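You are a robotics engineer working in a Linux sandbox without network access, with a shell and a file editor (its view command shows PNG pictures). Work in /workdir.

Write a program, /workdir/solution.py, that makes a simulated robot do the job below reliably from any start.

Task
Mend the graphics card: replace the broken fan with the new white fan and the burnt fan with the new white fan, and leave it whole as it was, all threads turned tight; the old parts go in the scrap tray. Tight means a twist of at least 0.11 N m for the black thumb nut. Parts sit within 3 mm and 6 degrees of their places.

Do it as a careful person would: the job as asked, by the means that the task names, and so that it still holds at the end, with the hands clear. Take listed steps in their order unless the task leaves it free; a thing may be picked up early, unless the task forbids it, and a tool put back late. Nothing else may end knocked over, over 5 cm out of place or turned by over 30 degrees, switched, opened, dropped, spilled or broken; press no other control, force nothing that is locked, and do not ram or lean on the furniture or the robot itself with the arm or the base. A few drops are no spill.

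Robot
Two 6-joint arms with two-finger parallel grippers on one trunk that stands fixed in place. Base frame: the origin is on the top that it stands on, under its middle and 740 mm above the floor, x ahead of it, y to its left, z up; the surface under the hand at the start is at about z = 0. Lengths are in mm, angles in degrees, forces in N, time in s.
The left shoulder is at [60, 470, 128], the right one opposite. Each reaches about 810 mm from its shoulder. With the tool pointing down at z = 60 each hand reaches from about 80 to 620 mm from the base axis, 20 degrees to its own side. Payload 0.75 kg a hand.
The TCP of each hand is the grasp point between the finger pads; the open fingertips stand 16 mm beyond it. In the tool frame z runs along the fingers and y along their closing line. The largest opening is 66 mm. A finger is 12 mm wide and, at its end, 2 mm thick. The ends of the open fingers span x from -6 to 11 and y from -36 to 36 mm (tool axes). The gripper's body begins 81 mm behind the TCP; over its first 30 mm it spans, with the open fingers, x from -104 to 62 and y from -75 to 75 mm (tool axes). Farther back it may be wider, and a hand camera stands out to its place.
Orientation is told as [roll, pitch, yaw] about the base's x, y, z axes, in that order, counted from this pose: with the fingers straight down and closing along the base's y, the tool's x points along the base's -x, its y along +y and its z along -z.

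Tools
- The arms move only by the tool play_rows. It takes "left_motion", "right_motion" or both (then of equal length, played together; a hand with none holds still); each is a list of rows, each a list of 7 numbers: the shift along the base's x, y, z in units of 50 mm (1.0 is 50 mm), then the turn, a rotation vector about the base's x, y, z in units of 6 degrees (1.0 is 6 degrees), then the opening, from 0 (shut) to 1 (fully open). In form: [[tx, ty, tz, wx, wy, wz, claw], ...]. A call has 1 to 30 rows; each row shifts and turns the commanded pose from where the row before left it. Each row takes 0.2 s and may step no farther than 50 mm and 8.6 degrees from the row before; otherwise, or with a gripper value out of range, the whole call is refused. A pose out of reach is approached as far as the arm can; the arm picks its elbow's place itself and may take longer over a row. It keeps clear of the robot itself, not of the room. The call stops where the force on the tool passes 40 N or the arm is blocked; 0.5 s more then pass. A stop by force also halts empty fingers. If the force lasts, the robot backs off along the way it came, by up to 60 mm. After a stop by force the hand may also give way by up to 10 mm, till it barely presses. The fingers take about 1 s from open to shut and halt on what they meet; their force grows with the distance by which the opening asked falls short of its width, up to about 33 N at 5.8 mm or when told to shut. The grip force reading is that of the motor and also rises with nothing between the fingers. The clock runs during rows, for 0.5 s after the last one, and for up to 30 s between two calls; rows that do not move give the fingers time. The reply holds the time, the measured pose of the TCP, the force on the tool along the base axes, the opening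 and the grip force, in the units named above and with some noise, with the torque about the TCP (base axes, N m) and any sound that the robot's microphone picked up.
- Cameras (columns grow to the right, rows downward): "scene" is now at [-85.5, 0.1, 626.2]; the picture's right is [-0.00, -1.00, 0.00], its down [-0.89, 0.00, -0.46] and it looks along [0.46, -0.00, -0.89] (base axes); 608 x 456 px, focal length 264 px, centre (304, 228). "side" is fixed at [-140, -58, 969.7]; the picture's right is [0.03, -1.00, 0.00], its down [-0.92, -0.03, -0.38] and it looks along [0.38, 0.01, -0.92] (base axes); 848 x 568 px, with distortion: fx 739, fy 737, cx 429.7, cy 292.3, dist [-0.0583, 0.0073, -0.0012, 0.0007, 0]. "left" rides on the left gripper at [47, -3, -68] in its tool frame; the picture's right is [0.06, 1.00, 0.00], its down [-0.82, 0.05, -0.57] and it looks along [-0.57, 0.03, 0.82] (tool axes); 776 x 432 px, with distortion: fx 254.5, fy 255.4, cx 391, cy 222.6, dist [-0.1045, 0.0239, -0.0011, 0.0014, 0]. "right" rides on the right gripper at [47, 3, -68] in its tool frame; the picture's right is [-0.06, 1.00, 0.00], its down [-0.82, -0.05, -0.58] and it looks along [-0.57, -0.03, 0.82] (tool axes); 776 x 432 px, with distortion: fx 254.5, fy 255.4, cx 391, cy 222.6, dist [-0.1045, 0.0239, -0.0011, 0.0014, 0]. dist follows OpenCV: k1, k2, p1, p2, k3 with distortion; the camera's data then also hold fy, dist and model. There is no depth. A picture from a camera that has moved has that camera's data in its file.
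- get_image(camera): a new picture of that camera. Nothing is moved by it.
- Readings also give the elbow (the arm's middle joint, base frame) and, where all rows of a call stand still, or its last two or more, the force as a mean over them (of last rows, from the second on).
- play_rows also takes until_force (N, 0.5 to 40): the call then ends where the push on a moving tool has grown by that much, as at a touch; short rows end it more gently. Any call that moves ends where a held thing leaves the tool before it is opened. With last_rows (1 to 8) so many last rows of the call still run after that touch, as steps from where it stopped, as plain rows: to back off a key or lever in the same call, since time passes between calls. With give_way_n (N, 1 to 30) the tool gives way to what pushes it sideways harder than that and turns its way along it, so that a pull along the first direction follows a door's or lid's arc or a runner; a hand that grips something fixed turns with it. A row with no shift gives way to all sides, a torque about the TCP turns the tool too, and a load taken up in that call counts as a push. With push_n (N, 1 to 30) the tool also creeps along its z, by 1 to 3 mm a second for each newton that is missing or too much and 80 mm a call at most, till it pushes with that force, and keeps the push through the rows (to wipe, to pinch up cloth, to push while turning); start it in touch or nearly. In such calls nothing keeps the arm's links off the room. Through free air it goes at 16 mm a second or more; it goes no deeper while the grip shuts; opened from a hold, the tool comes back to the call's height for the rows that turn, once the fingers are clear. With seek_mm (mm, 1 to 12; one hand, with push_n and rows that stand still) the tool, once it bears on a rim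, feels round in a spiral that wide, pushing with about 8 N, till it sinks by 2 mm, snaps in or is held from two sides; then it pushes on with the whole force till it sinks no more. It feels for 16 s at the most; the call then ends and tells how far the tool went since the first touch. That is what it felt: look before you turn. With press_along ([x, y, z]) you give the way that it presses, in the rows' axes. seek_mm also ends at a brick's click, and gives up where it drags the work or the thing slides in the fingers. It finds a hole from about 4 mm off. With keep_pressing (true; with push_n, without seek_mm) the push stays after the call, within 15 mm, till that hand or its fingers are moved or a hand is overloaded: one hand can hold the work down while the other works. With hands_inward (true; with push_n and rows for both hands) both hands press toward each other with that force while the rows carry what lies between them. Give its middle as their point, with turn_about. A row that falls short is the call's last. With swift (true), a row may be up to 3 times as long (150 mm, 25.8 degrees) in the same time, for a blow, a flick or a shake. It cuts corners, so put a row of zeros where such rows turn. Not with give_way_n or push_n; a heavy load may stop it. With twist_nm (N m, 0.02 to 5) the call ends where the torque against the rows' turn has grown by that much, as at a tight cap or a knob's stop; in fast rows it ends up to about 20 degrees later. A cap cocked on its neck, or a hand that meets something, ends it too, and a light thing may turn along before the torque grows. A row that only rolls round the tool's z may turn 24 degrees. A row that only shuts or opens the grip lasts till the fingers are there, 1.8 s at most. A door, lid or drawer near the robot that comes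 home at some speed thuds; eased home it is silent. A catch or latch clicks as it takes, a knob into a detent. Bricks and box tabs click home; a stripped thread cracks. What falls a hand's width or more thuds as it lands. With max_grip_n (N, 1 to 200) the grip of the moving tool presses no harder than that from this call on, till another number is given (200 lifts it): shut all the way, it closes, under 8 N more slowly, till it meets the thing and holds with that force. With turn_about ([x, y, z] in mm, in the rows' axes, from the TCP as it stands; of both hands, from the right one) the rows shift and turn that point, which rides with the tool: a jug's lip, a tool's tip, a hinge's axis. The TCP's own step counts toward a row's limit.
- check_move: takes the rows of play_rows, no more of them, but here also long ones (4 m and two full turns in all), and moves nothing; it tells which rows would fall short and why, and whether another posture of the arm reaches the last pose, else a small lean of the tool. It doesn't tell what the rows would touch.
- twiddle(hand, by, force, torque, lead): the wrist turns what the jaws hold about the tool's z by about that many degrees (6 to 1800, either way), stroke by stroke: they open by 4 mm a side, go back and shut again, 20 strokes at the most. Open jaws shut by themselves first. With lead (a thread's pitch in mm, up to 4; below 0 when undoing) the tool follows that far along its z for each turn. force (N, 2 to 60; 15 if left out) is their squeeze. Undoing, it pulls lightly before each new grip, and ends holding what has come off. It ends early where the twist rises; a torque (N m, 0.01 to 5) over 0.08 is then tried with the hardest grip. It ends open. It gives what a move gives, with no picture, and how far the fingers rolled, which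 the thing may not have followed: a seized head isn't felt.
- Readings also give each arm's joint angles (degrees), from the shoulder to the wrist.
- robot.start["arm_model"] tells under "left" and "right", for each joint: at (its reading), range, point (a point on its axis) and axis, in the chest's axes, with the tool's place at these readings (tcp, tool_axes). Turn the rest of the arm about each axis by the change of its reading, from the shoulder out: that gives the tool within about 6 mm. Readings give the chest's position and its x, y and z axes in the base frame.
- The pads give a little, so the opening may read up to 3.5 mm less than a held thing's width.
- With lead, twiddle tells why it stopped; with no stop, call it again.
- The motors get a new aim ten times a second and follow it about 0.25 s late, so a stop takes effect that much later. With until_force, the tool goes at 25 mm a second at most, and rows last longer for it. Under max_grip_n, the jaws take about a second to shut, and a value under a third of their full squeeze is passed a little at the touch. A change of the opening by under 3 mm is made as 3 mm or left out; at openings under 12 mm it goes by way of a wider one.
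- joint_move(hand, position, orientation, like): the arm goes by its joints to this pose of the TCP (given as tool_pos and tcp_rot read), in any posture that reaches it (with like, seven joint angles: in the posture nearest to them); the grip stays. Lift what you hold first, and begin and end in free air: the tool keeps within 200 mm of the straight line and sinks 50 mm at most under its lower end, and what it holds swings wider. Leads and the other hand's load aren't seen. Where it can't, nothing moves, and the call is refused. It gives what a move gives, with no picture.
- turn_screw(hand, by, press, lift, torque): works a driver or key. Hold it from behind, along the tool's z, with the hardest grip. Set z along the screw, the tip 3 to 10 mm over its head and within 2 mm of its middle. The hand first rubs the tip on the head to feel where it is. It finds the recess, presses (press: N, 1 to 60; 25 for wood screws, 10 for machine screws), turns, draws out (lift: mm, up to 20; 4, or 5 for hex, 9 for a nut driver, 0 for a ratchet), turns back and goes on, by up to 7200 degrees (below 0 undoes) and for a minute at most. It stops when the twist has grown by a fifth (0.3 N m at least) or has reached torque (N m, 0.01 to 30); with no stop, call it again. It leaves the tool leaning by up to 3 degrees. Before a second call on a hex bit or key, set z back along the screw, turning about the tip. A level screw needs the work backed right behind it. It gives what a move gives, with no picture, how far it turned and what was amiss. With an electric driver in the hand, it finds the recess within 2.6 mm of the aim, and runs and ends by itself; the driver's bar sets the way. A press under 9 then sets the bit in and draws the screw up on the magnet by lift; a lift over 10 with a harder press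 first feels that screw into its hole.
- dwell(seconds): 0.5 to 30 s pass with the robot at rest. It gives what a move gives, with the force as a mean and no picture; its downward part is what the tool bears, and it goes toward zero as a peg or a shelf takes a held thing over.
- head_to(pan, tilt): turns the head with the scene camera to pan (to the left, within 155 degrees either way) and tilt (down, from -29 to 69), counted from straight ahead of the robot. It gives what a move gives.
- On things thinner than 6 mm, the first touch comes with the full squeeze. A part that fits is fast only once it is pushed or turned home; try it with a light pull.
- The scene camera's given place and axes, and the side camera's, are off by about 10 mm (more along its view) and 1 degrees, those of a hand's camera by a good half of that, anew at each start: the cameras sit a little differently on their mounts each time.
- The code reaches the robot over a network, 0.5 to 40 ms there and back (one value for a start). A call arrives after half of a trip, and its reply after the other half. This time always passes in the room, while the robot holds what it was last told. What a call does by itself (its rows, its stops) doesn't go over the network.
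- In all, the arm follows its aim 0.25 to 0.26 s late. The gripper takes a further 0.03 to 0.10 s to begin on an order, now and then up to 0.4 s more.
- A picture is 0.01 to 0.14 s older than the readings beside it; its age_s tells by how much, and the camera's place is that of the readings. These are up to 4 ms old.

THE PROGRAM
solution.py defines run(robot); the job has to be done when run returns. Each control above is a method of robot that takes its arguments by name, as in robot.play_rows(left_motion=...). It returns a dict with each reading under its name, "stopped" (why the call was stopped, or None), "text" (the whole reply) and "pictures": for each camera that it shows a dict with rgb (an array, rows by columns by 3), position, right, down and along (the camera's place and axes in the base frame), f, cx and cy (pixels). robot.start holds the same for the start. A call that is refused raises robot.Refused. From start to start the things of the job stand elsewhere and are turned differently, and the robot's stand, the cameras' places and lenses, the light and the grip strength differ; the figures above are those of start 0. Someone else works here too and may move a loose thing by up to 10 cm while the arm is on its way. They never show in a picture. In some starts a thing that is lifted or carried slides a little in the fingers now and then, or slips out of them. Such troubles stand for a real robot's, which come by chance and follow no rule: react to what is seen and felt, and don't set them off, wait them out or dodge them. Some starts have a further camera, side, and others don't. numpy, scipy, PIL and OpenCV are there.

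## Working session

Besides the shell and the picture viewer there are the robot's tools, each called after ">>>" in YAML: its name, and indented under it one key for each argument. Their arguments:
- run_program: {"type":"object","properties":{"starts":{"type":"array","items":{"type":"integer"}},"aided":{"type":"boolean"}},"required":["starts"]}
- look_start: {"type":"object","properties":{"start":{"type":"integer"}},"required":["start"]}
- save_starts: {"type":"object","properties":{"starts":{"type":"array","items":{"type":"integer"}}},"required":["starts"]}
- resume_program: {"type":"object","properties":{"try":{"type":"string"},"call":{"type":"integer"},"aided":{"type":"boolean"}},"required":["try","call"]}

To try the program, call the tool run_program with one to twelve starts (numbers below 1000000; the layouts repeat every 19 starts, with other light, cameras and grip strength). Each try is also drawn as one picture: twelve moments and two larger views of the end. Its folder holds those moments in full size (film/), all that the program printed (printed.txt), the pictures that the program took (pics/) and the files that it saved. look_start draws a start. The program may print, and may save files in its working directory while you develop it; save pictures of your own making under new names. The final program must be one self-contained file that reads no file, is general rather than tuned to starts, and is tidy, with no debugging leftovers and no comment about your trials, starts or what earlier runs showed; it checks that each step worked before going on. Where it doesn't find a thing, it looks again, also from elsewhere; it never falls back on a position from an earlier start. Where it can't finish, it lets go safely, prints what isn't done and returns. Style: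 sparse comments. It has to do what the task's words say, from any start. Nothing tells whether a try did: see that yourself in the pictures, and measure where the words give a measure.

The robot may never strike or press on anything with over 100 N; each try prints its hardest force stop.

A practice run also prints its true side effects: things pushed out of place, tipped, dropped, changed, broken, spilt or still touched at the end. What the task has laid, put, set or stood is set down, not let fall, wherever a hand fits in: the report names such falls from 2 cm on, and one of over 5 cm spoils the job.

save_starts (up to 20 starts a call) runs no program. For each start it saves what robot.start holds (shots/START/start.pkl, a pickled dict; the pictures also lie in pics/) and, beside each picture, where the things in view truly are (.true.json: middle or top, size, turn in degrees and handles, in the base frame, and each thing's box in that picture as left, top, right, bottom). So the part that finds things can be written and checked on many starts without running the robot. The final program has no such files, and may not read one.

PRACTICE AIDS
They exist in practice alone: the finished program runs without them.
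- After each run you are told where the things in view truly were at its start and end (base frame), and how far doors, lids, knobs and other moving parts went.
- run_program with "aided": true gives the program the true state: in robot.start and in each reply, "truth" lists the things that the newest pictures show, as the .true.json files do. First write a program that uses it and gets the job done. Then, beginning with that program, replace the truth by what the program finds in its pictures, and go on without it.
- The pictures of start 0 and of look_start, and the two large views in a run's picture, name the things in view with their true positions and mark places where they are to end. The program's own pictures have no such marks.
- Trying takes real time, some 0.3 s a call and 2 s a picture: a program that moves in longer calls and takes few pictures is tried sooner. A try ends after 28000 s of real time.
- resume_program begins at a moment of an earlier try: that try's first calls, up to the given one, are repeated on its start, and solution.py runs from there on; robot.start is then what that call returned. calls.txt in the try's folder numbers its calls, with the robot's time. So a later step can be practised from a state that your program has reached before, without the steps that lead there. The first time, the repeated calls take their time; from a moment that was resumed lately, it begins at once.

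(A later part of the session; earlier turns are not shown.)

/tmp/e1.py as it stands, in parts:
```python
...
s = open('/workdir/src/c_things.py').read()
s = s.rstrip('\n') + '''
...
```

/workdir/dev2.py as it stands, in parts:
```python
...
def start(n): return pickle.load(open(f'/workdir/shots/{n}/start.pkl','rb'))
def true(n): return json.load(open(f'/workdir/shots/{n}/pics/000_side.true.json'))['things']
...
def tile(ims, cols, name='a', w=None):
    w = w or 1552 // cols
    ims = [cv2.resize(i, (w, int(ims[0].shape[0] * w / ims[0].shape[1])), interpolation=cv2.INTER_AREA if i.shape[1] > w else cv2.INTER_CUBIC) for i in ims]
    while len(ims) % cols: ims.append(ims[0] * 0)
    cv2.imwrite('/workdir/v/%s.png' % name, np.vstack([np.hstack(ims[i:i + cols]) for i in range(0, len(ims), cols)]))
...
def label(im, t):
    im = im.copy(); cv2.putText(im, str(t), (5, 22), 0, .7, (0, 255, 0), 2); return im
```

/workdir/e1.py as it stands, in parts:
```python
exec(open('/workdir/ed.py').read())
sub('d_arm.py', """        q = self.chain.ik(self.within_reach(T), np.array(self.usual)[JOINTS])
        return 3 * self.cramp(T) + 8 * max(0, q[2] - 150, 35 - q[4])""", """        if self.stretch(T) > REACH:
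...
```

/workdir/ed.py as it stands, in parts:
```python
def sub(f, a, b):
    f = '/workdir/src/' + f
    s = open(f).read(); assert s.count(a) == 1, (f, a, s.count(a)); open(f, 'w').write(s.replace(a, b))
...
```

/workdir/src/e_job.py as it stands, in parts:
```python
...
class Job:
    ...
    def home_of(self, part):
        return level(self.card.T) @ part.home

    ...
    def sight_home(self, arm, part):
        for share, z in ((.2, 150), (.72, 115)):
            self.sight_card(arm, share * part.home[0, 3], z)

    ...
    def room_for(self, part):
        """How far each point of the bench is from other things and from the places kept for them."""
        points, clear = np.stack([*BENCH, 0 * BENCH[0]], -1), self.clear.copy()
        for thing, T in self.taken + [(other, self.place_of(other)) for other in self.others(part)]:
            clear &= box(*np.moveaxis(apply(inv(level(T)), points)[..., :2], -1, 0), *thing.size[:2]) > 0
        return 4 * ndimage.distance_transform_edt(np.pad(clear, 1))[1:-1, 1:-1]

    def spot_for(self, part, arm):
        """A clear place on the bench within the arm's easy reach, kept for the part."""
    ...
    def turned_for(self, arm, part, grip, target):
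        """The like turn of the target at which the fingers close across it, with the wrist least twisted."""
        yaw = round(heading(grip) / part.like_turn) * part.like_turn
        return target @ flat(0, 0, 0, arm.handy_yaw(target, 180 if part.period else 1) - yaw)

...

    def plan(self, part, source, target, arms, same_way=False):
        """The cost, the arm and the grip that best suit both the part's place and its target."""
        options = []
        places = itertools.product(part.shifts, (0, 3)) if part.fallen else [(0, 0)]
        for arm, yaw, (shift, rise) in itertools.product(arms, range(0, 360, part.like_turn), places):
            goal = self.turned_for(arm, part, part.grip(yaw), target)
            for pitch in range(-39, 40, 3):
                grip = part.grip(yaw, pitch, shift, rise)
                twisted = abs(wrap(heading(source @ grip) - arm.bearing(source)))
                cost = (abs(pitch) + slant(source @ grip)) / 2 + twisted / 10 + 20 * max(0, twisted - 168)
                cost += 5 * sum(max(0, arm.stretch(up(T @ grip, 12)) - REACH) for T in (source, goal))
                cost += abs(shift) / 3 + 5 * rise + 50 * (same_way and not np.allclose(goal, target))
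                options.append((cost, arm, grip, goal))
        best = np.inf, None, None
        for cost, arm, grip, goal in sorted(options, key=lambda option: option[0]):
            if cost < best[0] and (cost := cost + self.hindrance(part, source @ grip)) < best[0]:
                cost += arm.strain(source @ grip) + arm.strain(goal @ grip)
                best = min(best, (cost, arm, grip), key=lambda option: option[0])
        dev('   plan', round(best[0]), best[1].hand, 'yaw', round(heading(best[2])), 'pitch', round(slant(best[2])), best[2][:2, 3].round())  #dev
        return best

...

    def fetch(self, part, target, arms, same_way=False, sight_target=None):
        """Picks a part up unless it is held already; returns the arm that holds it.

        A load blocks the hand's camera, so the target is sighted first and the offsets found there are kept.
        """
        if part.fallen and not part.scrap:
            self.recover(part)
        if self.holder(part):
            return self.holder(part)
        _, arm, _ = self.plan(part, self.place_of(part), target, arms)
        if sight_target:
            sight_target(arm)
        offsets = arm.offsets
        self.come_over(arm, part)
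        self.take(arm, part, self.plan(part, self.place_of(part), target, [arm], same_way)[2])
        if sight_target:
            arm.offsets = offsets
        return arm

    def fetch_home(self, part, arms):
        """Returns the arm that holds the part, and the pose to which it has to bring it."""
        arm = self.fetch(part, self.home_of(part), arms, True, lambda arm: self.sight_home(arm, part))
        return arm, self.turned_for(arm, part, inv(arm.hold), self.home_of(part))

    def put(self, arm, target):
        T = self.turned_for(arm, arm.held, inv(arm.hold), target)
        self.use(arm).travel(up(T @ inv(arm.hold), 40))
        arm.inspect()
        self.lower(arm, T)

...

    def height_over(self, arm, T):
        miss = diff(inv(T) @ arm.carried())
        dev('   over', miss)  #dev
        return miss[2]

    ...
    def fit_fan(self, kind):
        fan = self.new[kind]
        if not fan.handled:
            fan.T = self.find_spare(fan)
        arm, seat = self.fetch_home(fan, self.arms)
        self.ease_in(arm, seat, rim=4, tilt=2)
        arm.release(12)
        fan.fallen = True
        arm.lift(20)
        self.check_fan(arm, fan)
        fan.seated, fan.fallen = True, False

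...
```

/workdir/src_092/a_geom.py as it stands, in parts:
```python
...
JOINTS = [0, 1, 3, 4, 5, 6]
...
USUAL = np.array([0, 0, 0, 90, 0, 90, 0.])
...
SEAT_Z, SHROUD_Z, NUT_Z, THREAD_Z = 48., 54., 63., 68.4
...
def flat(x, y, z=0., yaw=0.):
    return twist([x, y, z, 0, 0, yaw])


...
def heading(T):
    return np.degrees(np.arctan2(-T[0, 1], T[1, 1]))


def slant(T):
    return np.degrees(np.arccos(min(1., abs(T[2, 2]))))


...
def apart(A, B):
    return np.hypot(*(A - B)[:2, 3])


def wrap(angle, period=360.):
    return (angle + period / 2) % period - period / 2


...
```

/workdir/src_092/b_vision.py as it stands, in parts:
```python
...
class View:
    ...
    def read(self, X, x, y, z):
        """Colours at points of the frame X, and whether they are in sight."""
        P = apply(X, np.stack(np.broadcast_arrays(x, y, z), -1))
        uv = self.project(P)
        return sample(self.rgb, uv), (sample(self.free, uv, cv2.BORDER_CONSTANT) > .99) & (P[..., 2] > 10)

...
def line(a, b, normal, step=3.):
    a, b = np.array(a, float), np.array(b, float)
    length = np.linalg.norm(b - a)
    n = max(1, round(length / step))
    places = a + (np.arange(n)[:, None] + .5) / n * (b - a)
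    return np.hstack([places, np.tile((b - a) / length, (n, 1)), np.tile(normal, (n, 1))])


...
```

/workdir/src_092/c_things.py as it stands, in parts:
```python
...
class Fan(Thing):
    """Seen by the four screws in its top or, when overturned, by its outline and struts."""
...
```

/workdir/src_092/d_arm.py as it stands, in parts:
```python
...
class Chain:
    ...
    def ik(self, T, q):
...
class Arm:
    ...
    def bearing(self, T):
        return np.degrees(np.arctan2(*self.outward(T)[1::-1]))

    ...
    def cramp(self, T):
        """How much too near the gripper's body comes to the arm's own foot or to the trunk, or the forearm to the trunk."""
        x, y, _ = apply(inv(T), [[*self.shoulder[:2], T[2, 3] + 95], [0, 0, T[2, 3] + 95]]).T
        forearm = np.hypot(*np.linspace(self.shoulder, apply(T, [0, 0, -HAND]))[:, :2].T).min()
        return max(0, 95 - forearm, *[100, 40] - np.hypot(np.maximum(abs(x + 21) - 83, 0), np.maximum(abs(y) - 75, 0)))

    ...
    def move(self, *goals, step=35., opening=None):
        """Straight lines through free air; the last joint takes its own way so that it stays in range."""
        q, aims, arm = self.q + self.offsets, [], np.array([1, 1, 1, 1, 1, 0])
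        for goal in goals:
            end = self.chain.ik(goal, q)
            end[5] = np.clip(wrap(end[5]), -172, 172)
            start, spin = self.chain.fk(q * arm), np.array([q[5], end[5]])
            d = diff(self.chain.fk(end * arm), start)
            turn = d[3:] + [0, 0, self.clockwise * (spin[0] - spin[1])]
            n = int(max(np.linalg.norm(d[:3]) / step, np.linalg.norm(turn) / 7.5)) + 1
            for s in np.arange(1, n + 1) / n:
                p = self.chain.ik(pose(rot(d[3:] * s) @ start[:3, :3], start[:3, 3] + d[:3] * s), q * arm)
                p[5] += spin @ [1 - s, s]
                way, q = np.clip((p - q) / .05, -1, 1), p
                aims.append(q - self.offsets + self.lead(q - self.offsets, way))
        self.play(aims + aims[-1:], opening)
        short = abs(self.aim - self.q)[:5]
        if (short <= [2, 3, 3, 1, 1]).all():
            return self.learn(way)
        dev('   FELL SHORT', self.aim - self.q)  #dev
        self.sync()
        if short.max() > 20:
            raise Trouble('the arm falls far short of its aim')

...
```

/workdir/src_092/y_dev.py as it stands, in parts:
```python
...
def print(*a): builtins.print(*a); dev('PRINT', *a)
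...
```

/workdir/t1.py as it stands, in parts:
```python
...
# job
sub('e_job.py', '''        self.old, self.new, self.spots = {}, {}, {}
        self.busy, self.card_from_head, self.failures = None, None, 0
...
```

```bash
cd /workdir && cat > t19.py <<'E'
exec(open('dev2.py').read())
def dev(*a): pass
class R:
    Refused = Exception
    def __init__(s, n): s.start = start(n)
def setup(n):
    job = Job(R(n)); th = true(n)
    get = lambda name: [t for t in th if t['name'] == name]
    P = lambda t, z: flat(t['centre'][0], t['centre'][1], z, t['yaw'] if 'yaw' in t else t['turn'])
    job.card.T = P(get('clamped graphics card')[0], 0); job.tray.T = P(get('scrap tray')[0], 0)
    job.card.shroud.seated = False
    for nut in job.card.nuts: nut.seated = False
    sp = sorted([P(t, 4) for t in get('white fan') if t['centre'][2] < 20], key=lambda T: -apart(T, job.card.T))
    return job, sp
if __name__ == '__main__':
  print(true(100)[0])
  for n in range(114, 133):
    job, sp = setup(n); out = []
    for T, seat in zip(sp, (-58, 58)):
        fan = Fan('new fan', flat(seat, 0, SEAT_Z), seated=False); fan.T = T
        _, arm, _ = job.plan(fan, T, job.home_of(fan), job.arms)
        for same in (False, True):
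            c, _, g = job.plan(fan, T, job.home_of(fan), [arm], same)
            goal = job.turned_for(arm, fan, g, job.home_of(fan))
            q = arm.chain.ik(T @ g, USUAL[JOINTS])
            out.append('%s c%3d pitch%3d wrong%4d el%4d tw%5d cr%3d' % (arm.hand[0], c, slant(g), wrap(heading(goal) - heading(job.card.T)), q[2], wrap(q[5]), arm.cramp(T @ g)))
    print('%2d' % (n % 19), ' | '.join(out))
E
python3 t19.py
```

```text
{'name': 'clamped graphics card', 'centre': [158.0, -24.0, 36.0], 'size': [290.0, 120.0, 72.0], 'yaw': -96.0, 'tilt': 0, 'foot_top_z': [0.0, 72.0], 'box': [360, 273, 560, 401]}
 0 l c  3 pitch  0 wrong   0 el 143 tw  -39 cr  0 | l c  3 pitch  0 wrong   0 el 143 tw  -39 cr  0 | l c 15 pitch 12 wrong -90 el 138 tw  -45 cr  0 | l c 24 pitch 12 wrong   0 el 126 tw -134 cr  0
 1 l c  4 pitch  3 wrong -89 el 150 tw    1 cr  0 | l c 30 pitch  0 wrong   0 el 152 tw  -87 cr  0 | l c  2 pitch  0 wrong -89 el 148 tw   26 cr  0 | l c  6 pitch  0 wrong   0 el 148 tw  -62 cr  0
 2 l c  0 pitch  0 wrong -90 el 147 tw   -9 cr  0 | l c  9 pitch  0 wrong   0 el 148 tw  -98 cr  0 | l c  1 pitch  0 wrong -90 el 146 tw   14 cr  0 | l c  7 pitch  0 wrong   0 el 147 tw  -74 cr  0
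 3 l c  3 pitch  0 wrong -90 el 144 tw   32 cr  0 | l c  5 pitch  0 wrong   0 el 144 tw  -56 cr  0 | l c  4 pitch  0 wrong   0 el 133 tw  -41 cr  0 | l c  4 pitch  0 wrong   0 el 133 tw  -41 cr  0
 4 l c  5 pitch  0 wrong -89 el 150 tw   30 cr  0 | l c 14 pitch  8 wrong   0 el 147 tw  -44 cr  0 | l c  7 pitch  3 wrong   0 el 141 tw  -45 cr  0 | l c  7 pitch  3 wrong   0 el 141 tw  -45 cr  0
 5 l c  4 pitch  0 wrong -89 el 146 tw   43 cr  0 | l c  4 pitch  0 wrong   0 el 146 tw  -45 cr  0 | l c  4 pitch  0 wrong-180 el 131 tw   43 cr  0 | l c 13 pitch  0 wrong   0 el 132 tw -135 cr  0
 6 l c  4 pitch  0 wrong   0 el 137 tw  -42 cr  0 | l c  4 pitch  0 wrong   0 el 137 tw  -42 cr  0 | l c 18 pitch 15 wrong   0 el 133 tw  -50 cr  0 | l c 18 pitch 15 wrong   0 el 133 tw  -50 cr  0
 7 l c  3 pitch  3 wrong -90 el 149 tw    2 cr  0 | l c 25 pitch  0 wrong   0 el 152 tw  -85 cr  0 | l c  2 pitch  0 wrong -90 el 147 tw   27 cr  0 | l c  6 pitch  0 wrong   0 el 147 tw  -61 cr  0
 8 l c  6 pitch  3 wrong   0 el 149 tw  -29 cr  0 | l c  6 pitch  3 wrong   0 el 149 tw  -29 cr  0 | l c  5 pitch  3 wrong -90 el 149 tw   19 cr  0 | l c 27 pitch 20 wrong   0 el 145 tw  -36 cr  0
 9 l c  3 pitch  0 wrong   0 el 145 tw  -32 cr  0 | l c  3 pitch  0 wrong   0 el 145 tw  -32 cr  0 | l c 17 pitch 15 wrong   0 el 141 tw  -39 cr  0 | l c 17 pitch 15 wrong   0 el 141 tw  -39 cr  0
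10 l c  1 pitch  0 wrong-180 el 148 tw  -13 cr  0 | l c 45 pitch  8 wrong   0 el 143 tw  169 cr  0 | l c  6 pitch  3 wrong -90 el 150 tw    5 cr  0 | l c 27 pitch 17 wrong   0 el 150 tw  -48 cr  0
11 l c 12 pitch  6 wrong   0 el 149 tw  -28 cr  0 | l c 12 pitch  6 wrong   0 el 149 tw  -28 cr  0 | l c  2 pitch  0 wrong   0 el 138 tw  -23 cr  0 | l c  2 pitch  0 wrong   0 el 138 tw  -23 cr  0
12 l c 16 pitch  8 wrong -90 el 147 tw   32 cr  0 | l c 16 pitch 12 wrong   0 el 145 tw  -31 cr  0 | l c  3 pitch  0 wrong   0 el 139 tw  -31 cr  0 | l c  3 pitch  0 wrong   0 el 139 tw  -31 cr  0
13 l c 24 pitch 17 wrong -90 el 144 tw   24 cr  0 | l c 25 pitch 20 wrong   0 el 143 tw  -23 cr  0 | l c  3 pitch  0 wrong   0 el 141 tw  -30 cr  0 | l c  3 pitch  0 wrong   0 el 141 tw  -30 cr  0
14 l c  3 pitch  0 wrong   0 el 139 tw  -38 cr  0 | l c  3 pitch  0 wrong   0 el 139 tw  -38 cr  0 | l c  2 pitch  0 wrong   0 el 125 tw  -28 cr  0 | l c  2 pitch  0 wrong   0 el 125 tw  -28 cr  0
15 l c  9 pitch  6 wrong   0 el 148 tw  -30 cr  0 | l c  9 pitch  6 wrong   0 el 148 tw  -30 cr  0 | l c  2 pitch  0 wrong   0 el 137 tw  -25 cr  0 | l c  2 pitch  0 wrong   0 el 137 tw  -25 cr  0
16 l c  3 pitch  0 wrong -90 el 128 tw   32 cr  0 | l c  5 pitch  0 wrong   0 el 128 tw  -56 cr  0 | r c 24 pitch 23 wrong   0 el  49 tw    2 cr  0 | r c 24 pitch 23 wrong   0 el  49 tw    2 cr  0
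17 l c  0 pitch  0 wrong -90 el 149 tw    7 cr  0 | l c  8 pitch  0 wrong   0 el 149 tw  -81 cr  0 | l c  3 pitch  0 wrong -90 el 144 tw   29 cr  0 | l c  5 pitch  0 wrong   0 el 144 tw  -58 cr  0
18 l c  3 pitch  0 wrong   0 el 142 tw  -35 cr  0 | l c  3 pitch  0 wrong   0 el 142 tw  -35 cr  0 | r c 30 pitch 29 wrong   0 el  46 tw  -13 cr  0 | r c 30 pitch 29 wrong   0 el  46 tw  -13 cr  0
```

```bash
cd /workdir && cp -r src src_093 && python3 - <<'E'
exec(open('ed.py').read())
sub('d_arm.py', "        if (short <= [2, 3, 3, 1, 1]).all():", "        if self.in_step and (short <= [2, 3, 3, 1, 1]).all():")
sub('e_job.py', '''    def plan(self, part, source, target, arms, same_way=False):
        """The cost, the arm and the grip that best suit both the part's place and its target."""''',
'''    def plan(self, part, source, target, arms, same_way=0):
        """The cost, arm and grip that best suit the part's place and its target; arriving turned round costs same_way."""''')
sub('e_job.py', "50 * (same_way and not np.allclose(goal, target))", "same_way * (not np.allclose(goal, target))")
sub('e_job.py', "def fetch(self, part, target, arms, same_way=False, sight_target=None):", "def fetch(self, part, target, arms, same_way=0, sight_target=None):")
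sub('e_job.py', "    def fetch_home(self, part, arms):", "    def fetch_home(self, part, arms, same_way=50):")
sub('e_job.py', "arms, True, lambda arm: self.sight_home(arm, part))", "arms, same_way, lambda arm: self.sight_home(arm, part))")
sub('e_job.py', '''        arm, seat = self.fetch_home(fan, self.arms)
''', '''        arm, seat = self.fetch_home(fan, self.arms, same_way=16)
        turned = wrap(heading(seat) - heading(self.card.T))
        if abs(turned) > 45 and self.failures < 3:
            self.lay_for_new_grip(arm, turned)
            arm, seat = self.fetch_home(fan, [arm])
''')
sub('e_job.py', '''    def height_over(self, arm, T):''', '''    def lay_for_new_grip(self, arm, turn):
        """Sets the part down so that the wrist shares the turn between this grip and the next."""
        spot = self.spot_for(arm.held, arm)
        dev('PRINT regrip', round(turn))  #dev
        self.put(arm, flat(*spot[:3, 3], arm.bearing(spot) - .45 * turn))

    def height_over(self, arm, T):''')
E
python3 build.py; grep -n "def fetch\b" -A22 src/e_job.py | head -40
```

```text
425:    def fetch(self, part, target, arms, same_way=0, sight_target=None):
426-        """Picks a part up unless it is held already; returns the arm that holds it.
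427-
428-        A load blocks the hand's camera, so the target is sighted first and the offsets found there are kept.
429-        """
430-        if part.fallen and not part.scrap:
431-            self.recover(part)
432-        if self.holder(part):
433-            return self.holder(part)
434-        _, arm, _ = self.plan(part, self.place_of(part), target, arms)
435-        if sight_target:
436-            sight_target(arm)
437-        offsets = arm.offsets
438-        self.come_over(arm, part)
439-        self.take(arm, part, self.plan(part, self.place_of(part), target, [arm], same_way)[2])
440-        if sight_target:
441-            arm.offsets = offsets
442-        return arm
443-
444-    def fetch_home(self, part, arms, same_way=50):
445-        """Returns the arm that holds the part, and the pose to which it has to bring it."""
446-        arm = self.fetch(part, self.home_of(part), arms, same_way, lambda arm: self.sight_home(arm, part))
447-        return arm, self.turned_for(arm, part, inv(arm.hold), self.home_of(part))
```

>>> run_program:
  starts: [86,96,84,88,102,105]
  aided: true

```text
start 86: the program ran to its end; ended at 844 s after 696 calls; force stops 0; side effects: none; picture: runs/094_start86/film.png
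truly, at the start (base frame, mm): clamped graphics card middle [170.0, 123.0, 36.0], turned -103.0 degrees; white fan middle [254.0, 428.0, 10.0], turned 154.0 degrees; white fan middle [170.0, 123.0, 54.0], turned -103.0 degrees; white fan middle [201.0, 365.0, 10.0], turned -120.0 degrees; red shroud middle [170.0, 123.0, 59.0], turned -103.0 degrees; black thumb nut middle [194.0, 219.0, 72.0], turned -103.0 degrees; black thumb nut middle [147.0, 27.0, 72.0], turned -103.0 degrees; broken fan middle [184.0, 179.0, 54.0], turned -103.0 degrees; burnt fan middle [157.0, 67.0, 54.0], turned -103.0 degrees; vga scrap top [234.0, -152.0, 4.0], turned -57.0 degrees; graphics card leaflet middle [465.0, 155.0, 133.0], turned -83.0 degrees; spares tray middle [222.0, 401.0, 6.0], turned -120.0 degrees; scrap tray middle [234.0, -152.0, 14.0], turned -57.0 degrees
truly, at the end (base frame, mm): clamped graphics card middle [170.0, 123.0, 36.0], turned -103.0 degrees; white fan middle [184.0, 179.0, 54.0], turned -104.0 degrees; white fan middle [170.0, 123.0, 54.0], turned -103.0 degrees; white fan middle [156.0, 66.0, 54.0], turned -103.0 degrees; red shroud middle [170.0, 123.0, 59.0], turned -104.0 degrees; black thumb nut middle [193.0, 219.0, 72.0], turned -79.0 degrees; black thumb nut middle [147.0, 27.0, 72.0], turned -77.0 degrees; broken fan middle [215.0, -124.0, 10.0], turned -57.0 degrees; burnt fan middle [255.0, -182.0, 10.0], turned -57.0 degrees; vga scrap top [234.0, -152.0, 4.0], turned -57.0 degrees; yellow cloth middle [293.0, -487.0, 18.0], its own corners [[178.0, -502.0, 2.0], [280.0, -482.0, 1.0], [345.0, -409.0, 6.0], [255.0, -539.0, 2.0]], 22% lying open; spares tray middle [224.0, 405.0, 6.0], turned -120.0 degrees; graphics card leaflet middle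 [465.0, 155.0, 133.0], turned -83.0 degrees; scrap tray middle [234.0, -152.0, 14.0], turned -57.0 degrees; wash basket middle [350.0, 805.0, 35.0], turned -90.0 degrees
The graphics card is mended.

start 96: the program ran to its end; ended at 821 s after 672 calls; force stops 0; side effects: none; picture: runs/094_start96/film.png
truly, at the start (base frame, mm): clamped graphics card middle [255.0, 57.0, 36.0], turned -89.0 degrees; white fan middle [224.0, 405.0, 10.0], turned -110.0 degrees; white fan middle [255.0, 57.0, 54.0], turned -89.0 degrees; white fan middle [195.0, 326.0, 10.0], turned -110.0 degrees; red shroud middle [255.0, 57.0, 59.0], turned -89.0 degrees; black thumb nut middle [254.0, 156.0, 72.0], turned -89.0 degrees; black thumb nut middle [256.0, -42.0, 72.0], turned -89.0 degrees; broken fan middle [255.0, 115.0, 54.0], turned -89.0 degrees; burnt fan middle [256.0, -1.0, 54.0], turned -89.0 degrees; vga scrap top [244.0, -255.0, 4.0], turned -79.0 degrees; graphics card leaflet middle [488.0, 120.0, 133.0], turned -76.0 degrees; scrap tray middle [244.0, -255.0, 14.0], turned -79.0 degrees; spares tray middle [209.0, 365.0, 6.0], turned -110.0 degrees
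truly, at the end (base frame, mm): clamped graphics card middle [255.0, 57.0, 36.0], turned -89.0 degrees; white fan middle [254.0, 114.0, 54.0], turned -89.0 degrees; white fan middle [255.0, 57.0, 54.0], turned -89.0 degrees; white fan middle [255.0, -2.0, 54.0], turned -89.0 degrees; red shroud middle [255.0, 56.0, 59.0], turned -90.0 degrees; black thumb nut middle [254.0, 156.0, 72.0], turned -38.0 degrees; black thumb nut middle [256.0, -42.0, 72.0], turned 10.0 degrees; broken fan middle [240.0, -216.0, 10.0], turned -78.0 degrees; burnt fan middle [249.0, -293.0, 10.0], turned -79.0 degrees; vga scrap top [244.0, -255.0, 4.0], turned -79.0 degrees; yellow cloth middle [293.0, -587.0, 18.0], its own corners [[178.0, -602.0, 2.0], [280.0, -582.0, 1.0], [345.0, -509.0, 6.0], [255.0, -639.0, 2.0]], 22% lying open; spares tray middle [209.0, 365.0, 6.0], turned -110.0 degrees; scrap tray middle [244.0, -255.0, 14.0], turned -79.0 degrees; orange staff t-shirt middle [327.0, 697.0, 48.0], its own corners (two of the hem, then the upper outer ends) [[336.0, 603.0, 8.0], [308.0, 707.0, 6.0], [457.0, 617.0, 16.0], [268.0, 628.0, 5.0]], the middle of its top edge [360.0, 808.0, 8.0], 12% lying open; wash basket middle [350.0, 705.0, 35.0], turned -90.0 degrees; graphics card leaflet middle [488.0, 120.0, 133.0], turned -76.0 degrees
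The graphics card is mended.

start 84: the program ran to its end; ended at 798 s after 650 calls; force stops 0; side effects: none; picture: runs/094_start84/film.png
truly, at the start (base frame, mm): clamped graphics card middle [223.0, 162.0, 36.0], turned -81.0 degrees; white fan middle [239.0, 488.0, 10.0], turned -27.0 degrees; white fan middle [223.0, 162.0, 54.0], turned -81.0 degrees; white fan middle [226.0, 404.0, 10.0], turned -90.0 degrees; red shroud middle [223.0, 162.0, 59.0], turned -81.0 degrees; black thumb nut middle [208.0, 260.0, 72.0], turned -81.0 degrees; black thumb nut middle [238.0, 64.0, 72.0], turned -81.0 degrees; broken fan middle [214.0, 219.0, 54.0], turned -81.0 degrees; burnt fan middle [232.0, 105.0, 54.0], turned -81.0 degrees; vga scrap top [249.0, -144.0, 4.0], turned -79.0 degrees; scrap tray middle [249.0, -144.0, 14.0], turned -79.0 degrees; graphics card leaflet middle [488.0, 141.0, 133.0], turned -102.0 degrees; spares tray middle [226.0, 446.0, 6.0], turned -90.0 degrees
truly, at the end (base frame, mm): clamped graphics card middle [223.0, 162.0, 36.0], turned -81.0 degrees; white fan middle [232.0, 104.0, 54.0], turned -81.0 degrees; white fan middle [223.0, 162.0, 54.0], turned -81.0 degrees; white fan middle [214.0, 220.0, 54.0], turned -81.0 degrees; red shroud middle [224.0, 161.0, 59.0], turned -81.0 degrees; black thumb nut middle [208.0, 260.0, 72.0], turned -30.0 degrees; black thumb nut middle [238.0, 64.0, 72.0], turned -25.0 degrees; broken fan middle [244.0, -111.0, 10.0], turned -79.0 degrees; burnt fan middle [257.0, -179.0, 10.0], turned -79.0 degrees; vga scrap top [249.0, -143.0, 4.0], turned -79.0 degrees; yellow cloth middle [293.0, -487.0, 18.0], its own corners [[178.0, -502.0, 2.0], [280.0, -482.0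, 1.0], [345.0, -409.0, 6.0], [255.0, -539.0, 2.0]], 22% lying open; spares tray middle [227.0, 446.0, 6.0], turned -90.0 degrees; graphics card leaflet middle [488.0, 141.0, 133.0], turned -102.0 degrees; scrap tray middle [249.0, -143.0, 14.0], turned -79.0 degrees; orange staff t-shirt middle [327.0, 797.0, 48.0], its own corners (two of the hem, then the upper outer ends) [[336.0, 703.0, 8.0], [308.0, 807.0, 6.0], [457.0, 717.0, 16.0], [268.0, 728.0, 5.0]], the middle of its top edge [360.0, 908.0, 8.0], 12% lying open; wash basket middle [350.0, 805.0, 35.0], turned -90.0 degrees
The graphics card is mended.

start 88: the program ran to its end; ended at 980 s after 803 calls; force stops 0; side effects: none; picture: runs/094_start88/film.png
truly, at the start (base frame, mm): clamped graphics card middle [158.0, 28.0, 36.0], turned -94.0 degrees; white fan middle [187.0, 343.0, 10.0], turned -91.0 degrees; white fan middle [158.0, 28.0, 54.0], turned -94.0 degrees; white fan middle [186.0, 259.0, 10.0], turned -91.0 degrees; red shroud middle [158.0, 28.0, 59.0], turned -94.0 degrees; black thumb nut middle [164.0, 127.0, 72.0], turned -94.0 degrees; black thumb nut middle [151.0, -71.0, 72.0], turned -94.0 degrees; broken fan middle [162.0, 86.0, 54.0], turned -94.0 degrees; burnt fan middle [154.0, -30.0, 54.0], turned -94.0 degrees; vga scrap top [216.0, -259.0, 4.0], turned -69.0 degrees; graphics card leaflet middle [427.0, 95.0, 133.0], turned -72.0 degrees; scrap tray middle [216.0, -259.0, 14.0], turned -69.0 degrees; spares tray middle [186.0, 301.0, 6.0], turned -91.0 degrees
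truly, at the end (base frame, mm): clamped graphics card middle [158.0, 28.0, 36.0], turned -94.0 degrees; white fan middle [162.0, 85.0, 54.0], turned -94.0 degrees; white fan middle [158.0, 28.0, 54.0], turned -94.0 degrees; white fan middle [154.0, -30.0, 54.0], turned -94.0 degrees; red shroud middle [157.0, 29.0, 59.0], turned -94.0 degrees; black thumb nut middle [164.0, 127.0, 72.0], turned -37.0 degrees; black thumb nut middle [151.0, -71.0, 72.0], turned -19.0 degrees; broken fan middle [206.0, -221.0, 10.0], turned -70.0 degrees; burnt fan middle [230.0, -296.0, 10.0], turned -70.0 degrees; vga scrap top [216.0, -258.0, 4.0], turned -69.0 degrees; yellow cloth middle [293.0, -587.0, 18.0], its own corners [[178.0, -602.0, 2.0], [280.0, -582.0, 1.0], [345.0, -509.0, 6.0], [255.0, -639.0, 2.0]], 22% lying open; spares tray middle [186.0, 301.0, 6.0], turned -91.0 degrees; scrap tray middle [216.0, -258.0, 14.0], turned -69.0 degrees; orange staff t-shirt middle [327.0, 697.0, 48.0], its own corners (two of the hem, then the upper outer ends) [[336.0, 603.0, 8.0], [308.0, 707.0, 6.0], [457.0, 617.0, 16.0], [268.0, 628.0, 5.0]], the middle of its top edge [360.0, 808.0, 8.0], 12% lying open; wash basket middle [350.0, 705.0, 35.0], turned -90.0 degrees; graphics card leaflet middle [427.0, 95.0, 133.0], turned -72.0 degrees
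put_on_nut: the thumb nut does not take the thread
The graphics card is mended.

start 102: the program ran to its end; ended at 803 s after 668 calls; force stops 0; side effects: none; picture: runs/094_start102/film.png
truly, at the start (base frame, mm): clamped graphics card middle [180.0, 147.0, 36.0], turned -113.0 degrees; white fan middle [239.0, 466.0, 10.0], turned -88.0 degrees; white fan middle [180.0, 147.0, 54.0], turned -113.0 degrees; white fan middle [242.0, 382.0, 10.0], turned -88.0 degrees; red shroud middle [180.0, 147.0, 59.0], turned -113.0 degrees; black thumb nut middle [219.0, 238.0, 72.0], turned -113.0 degrees; black thumb nut middle [142.0, 56.0, 72.0], turned -113.0 degrees; broken fan middle [203.0, 200.0, 54.0], turned -113.0 degrees; burnt fan middle [158.0, 93.0, 54.0], turned -113.0 degrees; vga scrap top [182.0, -180.0, 4.0], turned -83.0 degrees; yellow cloth middle [293.0, -487.0, 18.0], its own corners [[178.0, -502.0, 2.0], [280.0, -482.0, 1.0], [345.0, -409.0, 6.0], [255.0, -539.0, 2.0]], 22% lying open; spares tray middle [240.0, 424.0, 6.0], turned -88.0 degrees; graphics card leaflet middle [450.0, 253.0, 133.0], turned -78.0 degrees; scrap tray middle [182.0, -180.0, 14.0], turned -83.0 degrees
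truly, at the end (base frame, mm): clamped graphics card middle [179.0, 147.0, 36.0], turned -113.0 degrees; white fan middle [202.0, 200.0, 54.0], turned 157.0 degrees; white fan middle [179.0, 147.0, 54.0], turned -113.0 degrees; white fan middle [157.0, 94.0, 54.0], turned -113.0 degrees; red shroud middle [179.0, 147.0, 59.0], turned -113.0 degrees; black thumb nut middle [218.0, 239.0, 72.0], turned -97.0 degrees; black thumb nut middle [141.0, 56.0, 72.0], turned -71.0 degrees; broken fan middle [177.0, -147.0, 10.0], turned -84.0 degrees; burnt fan middle [187.0, -217.0, 10.0], turned -84.0 degrees; vga scrap top [182.0, -180.0, 4.0], turned -83.0 degrees; yellow cloth middle [293.0, -487.0, 18.0], its own corners [[178.0, -502.0, 2.0], [280.0, -482.0, 1.0], [345.0, -409.0, 6.0], [255.0, -539.0, 2.0]], 22% lying open; spares tray middle [241.0, 424.0, 6.0], turned -88.0 degrees; graphics card leaflet middle [450.0, 253.0, 133.0], turned -78.0 degrees; scrap tray middle [182.0, -180.0, 14.0], turned -83.0 degrees; orange staff t-shirt middle [327.0, 797.0, 48.0], its own corners (two of the hem, then the upper outer ends) [[336.0, 703.0, 8.0], [308.0, 807.0, 6.0], [457.0, 717.0, 16.0], [268.0, 728.0, 5.0]], the middle of its top edge [360.0, 908.0, 8.0], 12% lying open; wash basket middle [350.0, 805.0, 35.0], turned -90.0 degrees
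The graphics card is mended.

start 105: the program ran to its end; ended at 863 s after 710 calls; force stops 0; side effects: none; picture: runs/094_start105/film.png
truly, at the start (base frame, mm): clamped graphics card middle [170.0, 123.0, 36.0], turned -103.0 degrees; white fan middle [254.0, 428.0, 10.0], turned 154.0 degrees; white fan middle [170.0, 123.0, 54.0], turned -103.0 degrees; white fan middle [201.0, 365.0, 10.0], turned -120.0 degrees; red shroud middle [170.0, 123.0, 59.0], turned -103.0 degrees; black thumb nut middle [194.0, 219.0, 72.0], turned -103.0 degrees; black thumb nut middle [147.0, 27.0, 72.0], turned -103.0 degrees; broken fan middle [184.0, 179.0, 54.0], turned -103.0 degrees; burnt fan middle [157.0, 67.0, 54.0], turned -103.0 degrees; vga scrap top [234.0, -152.0, 4.0], turned -57.0 degrees; yellow cloth middle [293.0, -487.0, 18.0], its own corners [[178.0, -502.0, 2.0], [280.0, -482.0, 1.0], [345.0, -409.0, 6.0], [255.0, -539.0, 2.0]], 22% lying open; spares tray middle [222.0, 401.0, 6.0], turned -120.0 degrees; graphics card leaflet middle [465.0, 155.0, 133.0], turned -83.0 degrees; scrap tray middle [234.0, -152.0, 14.0], turned -57.0 degrees
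truly, at the end (base frame, mm): clamped graphics card middle [170.0, 123.0, 36.0], turned -103.0 degrees; white fan middle [184.0, 179.0, 54.0], turned -104.0 degrees; white fan middle [170.0, 123.0, 54.0], turned -103.0 degrees; white fan middle [157.0, 67.0, 54.0], turned -104.0 degrees; red shroud middle [170.0, 122.0, 59.0], turned -104.0 degrees; black thumb nut middle [193.0, 219.0, 72.0], turned -73.0 degrees; black thumb nut middle [147.0, 27.0, 72.0], turned -81.0 degrees; broken fan middle [212.0, -120.0, 10.0], turned -57.0 degrees; burnt fan middle [253.0, -184.0, 10.0], turned -57.0 degrees; vga scrap top [234.0, -151.0, 4.0], turned -57.0 degrees; yellow cloth middle [293.0, -487.0, 18.0], its own corners [[178.0, -502.0, 2.0], [280.0, -482.0, 1.0], [345.0, -409.0, 6.0], [255.0, -539.0, 2.0]], 22% lying open; spares tray middle [223.0, 402.0, 6.0], turned -120.0 degrees; graphics card leaflet middle [465.0, 155.0, 133.0], turned -83.0 degrees; scrap tray middle [234.0, -151.0, 14.0], turned -57.0 degrees; orange staff t-shirt middle [327.0, 797.0, 48.0], its own corners (two of the hem, then the upper outer ends) [[336.0, 703.0, 8.0], [308.0, 807.0, 6.0], [457.0, 717.0, 16.0], [268.0, 728.0, 5.0]], the middle of its top edge [360.0, 908.0, 8.0], 12% lying open; wash basket middle [350.0, 805.0, 35.0], turned -90.0 degrees
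The graphics card is mended.
```

```bash
cd /workdir; grep -A34 "STEP fit_fan broken" runs/094_start102/dev.txt | grep -vE "over \[" | cut -c1-200; echo; grep -c regrip runs/094_*/dev.txt
```

```text
STEP fit_fan broken t 313.1
   call 236
   candidates new fan [(0.85, [247.0, 462.0]), (0.8, [250.0, 378.0]), (0.76, [188.0, -158.0]), (0.71, [210.0, 148.0]), (0.48, [488.0, 40.0])]
   plan 9 left yaw 90 pitch 3 [0. 4.]
   look #40 left graphics card [(0.98, [-1.0, -1.0, 0.0, 0.0])] [(91, 0.99, 0.2)] off [ 0.1 -0.7  0.6  0.4  2.1 -1.2] T [ 169.   148.2    0.  -112.4    0. ]
   look #41 left graphics card [(0.98, [0.0, 1.0, 0.0, 0.0])] [(92, 0.98, 0.2)] off [ 0.2 -0.7  0.7  0.4  2.2 -1.3] T [ 168.9  148.6    0.  -112.4    0. ]
   look #42 left new fan [(0.91, [13.0, -13.0, 0.0, -42.0]), (0.49, [-17.0, 14.0, 0.0, -42.0])] [(40, 1.0, 0.4), (20, 0.5, 0.8)] off [ 0.2 -0.7  0.7  0.4  2.2 -1.3] T [ 228.6  462.7    4.  -177.8    0
   look #43 left new fan [(0.99, [-1.0, 0.0, 0.0, 0.0])] [(40, 1.0, 0.4)] off [ 0.2 -0.7  0.7  0.4  2.2 -1.3] T [ 228.7  462.9    4.  -177.8    0.2]
   plan 22 left yaw 90 pitch 6 [0. 5.]
   look #44 left new fan [(0.94, [-1.0, 0.0, 0.0, 0.0])] [(38, 0.95, 0.3)] off [ 0.2 -0.7  0.7  0.4  2.2 -1.3] T [228.5 463.8   4.4 -87.7   0.1]
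   settle 1 [-0.19  0.11 -1.2  -0.08  0.57  0.21]
   settle 2 [ 0.28 -0.26  0.21 -0.34 -0.    0.03]
   spot new fan left 14 [-44. 304.] 60
PRINT regrip -90
   inspect new fan [0] 37 0.92 [ 0.05  0.09 -0.45 -0.09 -0.19  0.16]
   FORCE 351.9 [2.2, 6.2, 22.3]
   put new fan [ 2.75 -3.67 -1.35 -0.73  0.08  1.23]
   plan 4 left yaw 90 pitch 0 [0. 3.]
   look #46 left graphics card [(1.0, [0.0, -1.0, 0.0, 0.0])] [(90, 0.98, 0.2)] off [ 0.2 -0.7  0.7  0.4  2.1 -1.3] T [ 168.4  148.8    0.  -112.5    0. ]
   look #47 left graphics card [(0.98, [0.0, 1.0, 0.0, 0.0])] [(92, 0.98, 0.2)] off [ 0.2 -0.8  0.7  0.4  2.1 -1.3] T [ 168.7  148.5    0.  -112.6    0. ]
   look #48 left new fan [(0.97, [1.0, -1.0, 0.0, 0.0]), (0.49, [-40.0, -1.0, 0.0, 0.0])] [(40, 1.0, 0.4), (21, 0.53, 0.8)] off [ 0.2 -0.8  0.5  0.4  2.1 -1.3] T [ -42.8  299.4   -1.1 -170.3    0.1]
   plan 54 left yaw 90 pitch 0 [0. 3.]
   look #49 left new fan [(1.0, [-1.0, 0.0, 0.0, 0.0])] [(39, 0.97, 0.3)] off [ 0.2 -0.8  0.5  0.5  2.1 -1.3] T [ -42.1  299.3   -0.9 -170.3    0.1]
   settle 1 [ 0.82  0.01  0.12  0.06 -0.29 -0.07]
   settle 2 [-0.09 -0.44 -0.44 -0.01 -0.08  0.08]
   inspect new fan [0] 35 0.88 [-0.06  0.1  -0.43 -0.17  0.05  0.07]
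   settle 5 [ 0.16  0.2   0.79 -0.09  0.06  0.  ]

runs/094_start102/dev.txt:1
runs/094_start105/dev.txt:2
runs/094_start84/dev.txt:1
runs/094_start86/dev.txt:2
runs/094_start88/dev.txt:0
runs/094_start96/dev.txt:1
```

```bash
cd /workdir && awk '/STEP put_on_nut/{c++} c>=1' runs/094_start88/dev.txt | grep -vE "follow|twist" | cut -c1-190 | head -100
```

```text
STEP put_on_nut thumb nut t 511.0
   call 391
   plan 0 left yaw 0 pitch 0 [0. 0.]
   look #70 left thumb nut [(0.84, [-4.0, 2.0, 0.0, 0.0])] [(43, 0.78, 0.4), (43, 0.78, 0.4)] off [-0.3 -0.4  0.7  2.8 -0.6  0. ] T [ -25.5  251.2    2.2 -112.6    0. ]
   plan 0 left yaw 0 pitch 0 [0. 0.]
   look #71 left thumb nut [(0.76, [-10.0, 2.0, -0.0, 0.0])] [(42, 0.67, 0.4), (42, 0.67, 0.4)] off [-0.3 -0.4  0.9  3.  -0.6  0. ] T [ -24.7  254.3    3.  -112.6    0. ]
   settle 6 [ 0.4   0.23  0.92  0.26 -0.77 -0.16]
   settle 1 [-0.53 -0.19  0.75  0.12 -0.49 -0.18]
   look #72 left graphics card [(0.84, [-2.0, 0.0, 0.0, 0.0])] [(82, 1.0, 0.2)] off [-0.2 -0.2  0.1  2.8 -0.5 -0. ] T [154.1  26.2  -0.  -94.7   0. ]
   look #73 left graphics card [(0.8, [-2.0, 0.0, 0.0, 0.0])] [(109, 1.0, 0.1)] off [-0.2 -0.2  0.1  3.1 -0.5 -0. ] T [153.2  26.4  -0.  -94.6   0. ]
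   inspect thumb nut [0] 38 0.88 [-1.19 -0.14  1.91  0.02 -1.59 -0.  ]
   settle 4 [ 0.14  0.37 -0.22 -0.85 -0.58 -0.16]
   over [-1.13  0.25  6.31  0.92 -1.57 -0.16]
   over [-0.75 -0.04  3.    0.84 -1.27 -0.45]
   settle 5 [-0.28  0.09  1.08  0.19 -0.14 -0.12]
   over [-0.46 -0.7   7.59  0.41 -0.56 -0.12]
   over [-1.07  0.14  2.94  0.33  0.24 -0.22]
   settle 7 [ 0.39 -0.02  0.8   0.68 -0.47  0.05]
   over [-1.99  0.49  7.3   0.7  -0.05  0.04]
   over [-1.45 -0.1   3.02  0.33  0.44 -0.33]
   settle 2 [-0.28 -0.2   1.03  0.25 -0.45 -0.33]
   over [ 0.18  0.67  7.54  0.71 -0.47 -0.34]
   over [ 1.08  0.9   7.26  0.61 -0.47 -0.33]
   settle 11 [ 0.64 -0.15 -0.88 -0.36  0.48  0.35]
   over [-0.81 -0.78  5.64 -0.17 -1.16  0.35]
   over [-1.29 -0.38  3.13 -0.36 -0.77  0.16]
   settle 11 [-0.9  -0.37  0.12 -0.33 -0.12 -0.18]
   over [-1.39  0.4   6.64  0.43 -1.08 -0.18]
   over [-1.57  0.11  3.1   0.44 -0.68 -0.57]
   settle 11 [-0.2   0.41  0.81 -0.91  0.22 -0.15]
   over [ 0.57 -0.45  7.35  0.13 -1.68 -0.15]
   over [ 0.03 -0.21  3.71  0.04 -1.17 -0.14]
   settle 11 [ 0.17 -0.69  0.8  -0.18  0.47  0.02]
   over [-1.68 -0.88  7.32 -0.18 -0.97  0.03]
   over [-1.97 -0.35  3.14 -0.27  0.03 -0.09]
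   settle 8 [ 0.19  0.42  0.85  0.14 -0.35 -0.42]
   over [-0.93  2.19  7.36  0.62 -0.59 -0.42]
   over [-0.1   2.36  7.07  0.62 -0.69 -0.42]
   settle 8 [0.48 0.02 0.73 0.15 0.75 0.11]
   over [ 0.14 -1.4   7.24 -0.48 -0.67  0.12]
   over [ 0.32 -1.34  7.23 -0.58 -0.38 -0.1 ]
   settle 9 [-0.38 -0.15  0.28 -0.02 -0.23  0.1 ]
   over [-2.83  0.31  6.79  0.52 -0.76  0.1 ]
   over [-2.07 -0.17  3.05  0.63 -0.47 -0.39]
   settle 5 [ 0.19  0.46  0.65  0.68 -0.18 -0.05]
   over [ 0.6   1.27  7.15  0.41 -0.06 -0.05]
   over [ 1.81  1.41  7.05  0.31  0.13 -0.16]
   inspect thumb nut [0] 43 1.0 [-2.1   0.03  2.13  0.06  2.3   0.  ]
   FELL SHORT [ 0.64  0.15  0.49 -0.23 -1.    1.64]
   FORCE 673.2 [3.5, 7.5, 22.9]
   put thumb nut [ 2.23 -1.9   0.24 -0.59 -0.39  1.28]
PRINT put_on_nut: the thumb nut does not take the thread
STEP put_on_nut thumb nut t 679.3
   call 547
   plan 0 left yaw 0 pitch 0 [0. 0.]
   look #76 left thumb nut [(0.84, [-4.0, 1.0, 0.0, 0.0])] [(46, 0.82, 0.4), (45, 0.82, 0.4)] off [-0.3 -0.2  1.   3.2 -0.7  0. ] T [ -24.7  252.6    2.  -110.3    0. ]
   plan 0 left yaw 0 pitch 0 [0. 0.]
   look #77 left thumb nut [(0.77, [-10.0, 3.0, 0.0, 0.0])] [(44, 0.7, 0.4), (44, 0.7, 0.4)] off [-0.3 -0.2  1.   3.4 -0.6  0. ] T [ -23.6  254.5    1.7 -110.3    0. ]
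   settle 1 [-0.11 -0.28  0.37 -0.01 -0.21  0.01]
   settle 1 [ 0.09  0.31 -0.54  0.19 -0.23  0.31]
   look #78 left graphics card [(0.83, [0.0, 0.0, 0.0, 0.0])] [(85, 1.0, 0.2)] off [-0.2 -0.1  0.1  3.  -0.5 -0. ] T [153.1  26.3  -0.  -94.7   0. ]
   look #79 left graphics card [(0.8, [-2.0, 0.0, 0.0, 0.0])] [(107, 1.0, 0.1)] off [-0.2 -0.1  0.1  3.2 -0.5 -0. ] T [152.6  26.3  -0.  -94.7   0. ]
   inspect thumb nut [0] 37 0.9 [-1.37  0.04  2.41  0.01 -1.09  0.  ]
   settle 1 [ 0.39 -0.11  0.57  0.09  0.39  0.34]
   over [-0.82  0.39  7.09 -0.11 -0.69  0.35]
   over [-0.73 -0.2   2.37 -0.39 -0.1   0.07]
   pull 0.0 6.3 -13
   pulled 0.0 0.06
   settle 3 [-0.02  0.14 -0.07  0.51  0.15 -0.04]
   settle 3 [-0.16 -0.28  0.13  0.26 -0.01 -0.  ]
   settle 0 [-0.03  0.18 -0.11  0.3  -0.23  0.  ]
   settle 0 [ 0.44  0.23 -0.14  0.35 -0.44  0.  ]
   settle 3 [ 0.57 -0.17 -0.07  0.19 -0.7   0.29]
   settle 0 [-0.47 -0.25 -0.56  0.21 -0.61  0.  ]
   settle 0 [-0.34 -0.04 -0.68  0.22 -0.76  0.  ]
STEP put_on_nut thumb nut t 802.2
   call 653
   plan 0 right yaw 0 pitch 0 [0. 0.]
   look #83 right thumb nut [(1.23, [4.0, 1.0, 0.0, 0.0])] [(55, 0.98, 0.3), (55, 0.98, 0.3)] off [-0.4  0.5  0.2  1.8  1.3 -2.8] T [  94.2 -167.1    1.1   83.8    0. ]
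   plan 0 right yaw 0 pitch 0 [0. 0.]
   look #84 right thumb nut [(1.11, [1.0, 0.0, 0.0, 0.0])] [(56, 0.89, 0.3), (56, 0.89, 0.3)] off [-0.4  0.6  0.2  1.9  1.5 -2.7] T [  93.3 -168.2    1.    83.8    0. ]
   settle 1 [-0.09 -0.82  0.52 -0.   -0.09  0.32]
   settle 2 [-0.16  0.44 -0.54  0.49 -0.08 -0.04]
   look #85 right graphics card [(0.81, [0.0, 4.0, 0.0, 0.0])] [(93, 1.0, 0.2)] off [-0.8  0.1  0.4  1.9  0.8 -2.7] T [156.5  29.6  -0.  -94.8   0. ]
   look #86 right graphics card [(0.84, [2.0, 0.0, -0.0, 0.0])] [(105, 1.0, 0.1)] off [-0.8  0.2  0.2  1.9  1.  -2.7] T [156.6  29.7  -0.  -94.8   0. ]
   inspect thumb nut [0] 29 0.64 [-0.36  0.09  1.39  0.01 -0.2  -0.  ]
   settle 8 [ 0.26 -0.37 -0.93 -0.14 -0.35 -0.07]
   over [-1.27 -0.35  5.57 -0.45 -0.58 -0.07]
   over [ 0.34 -0.01  5.27 -0.35 -0.91  0.52]
   settle 2 [ 0.23 -0.44  0.67 -0.03 -0.25  0.03]
   over [-1.85  0.15  7.18 -0.35 -0.69  0.03]
   over [-0.62 -0.37  4.68 -0.35 -0.69  0.02]
   settle 5 [ 0.12 -0.19  0.44  0.46 -0.33 -0.19]
   over [-0.03 -0.17  6.95 -0.38 -1.19 -0.18]
   over [ 1.17 -0.03  5.36 -0.27 -1.21  0.21]
   settle 2 [ 0.43  0.25  0.74  0.15 -0.48  0.12]
   over [-1.47 -1.32  7.25 -0.55 -0.89  0.12]
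   over [-0.43 -1.25  4.45 -0.55 -0.79  0.11]
   settle 1 [0.33 0.02 0.6  0.33 0.1  0.04]
   over [-0.75  1.08  7.11  0.04 -1.01  0.04]
```

```bash
cd /workdir && cat > t20.py <<'E'
exec(open('dev2.py').read())
import io
def dev(*a): pass
def load(run, step, k=0):
    class U(pickle.Unpickler):
        def persistent_load(s, key): return None if key in ('robot', 'view') else globals()[key]
    S = [b for c, n, b in pickle.load(open(glob.glob('/workdir/runs/%s' % run)[0] + '/states.pkl', 'rb')) if n == step]
    return U(io.BytesIO(S[k])).load()[0]
if __name__ == '__main__':
    ims = []
    for run in ('094_start102', '094_start84', '094_start86', '094_start96'):
        job = load(run, 'fit_fan'); fan = job.new['broken']; arm = job.arms[0]
        room = job.room_for(fan); spot = job.spot_for(fan, arm)
        im = cv2.applyColorMap(np.clip(room * 3, 0, 255).astype(np.uint8), cv2.COLORMAP_VIRIDIS); im[room == 0] = 0
        im = cv2.resize(im, None, fx=3, fy=3, interpolation=cv2.INTER_NEAREST)
        px = lambda p: (int((p[1] + 560) * .75), int((p[0] + 120) * .75))
        cv2.circle(im, px(spot[:2, 3]), 18, (0, 0, 255), 2); cv2.circle(im, px(arm.shoulder), 165, (255, 255, 255), 1); cv2.circle(im, px((0, 0)), 112, (255, 255, 255), 1)
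        cv2.line(im, px((job.card.T[0, 3], -560)), px((job.card.T[0, 3], 560)), (0, 255, 255), 1)
        ims.append(label(im[::-1, ::-1], run))
    tile(ims, 2)
E
python3 t20.py
```

```text
Traceback (most recent call last):
  File "/workdir/t20.py", line 13, in <module>
    room = job.room_for(fan); spot = job.spot_for(fan, arm)
                                     ~~~~~~~~~~~~^^^^^^^^^^
  File "/workdir/src/e_job.py", line 178, in spot_for
    (x, y), source, room = BENCH, self.place_of(part), self.room_for(part)
                                  ~~~~~~~~~~~~~^^^^^^
  File "/workdir/src/e_job.py", line 34, in place_of
    return self.home_of(thing) if thing.seated else thing.T if slant(thing.T) > 5 else level(thing.T)
                                                               ~~~~~^^^^^^^^^
  File "/workdir/src/a_geom.py", line 80, in slant
    return np.degrees(np.arccos(min(1., abs(T[2, 2]))))
                                            ~^^^^^^
TypeError: 'NoneType' object is not subscriptable
```

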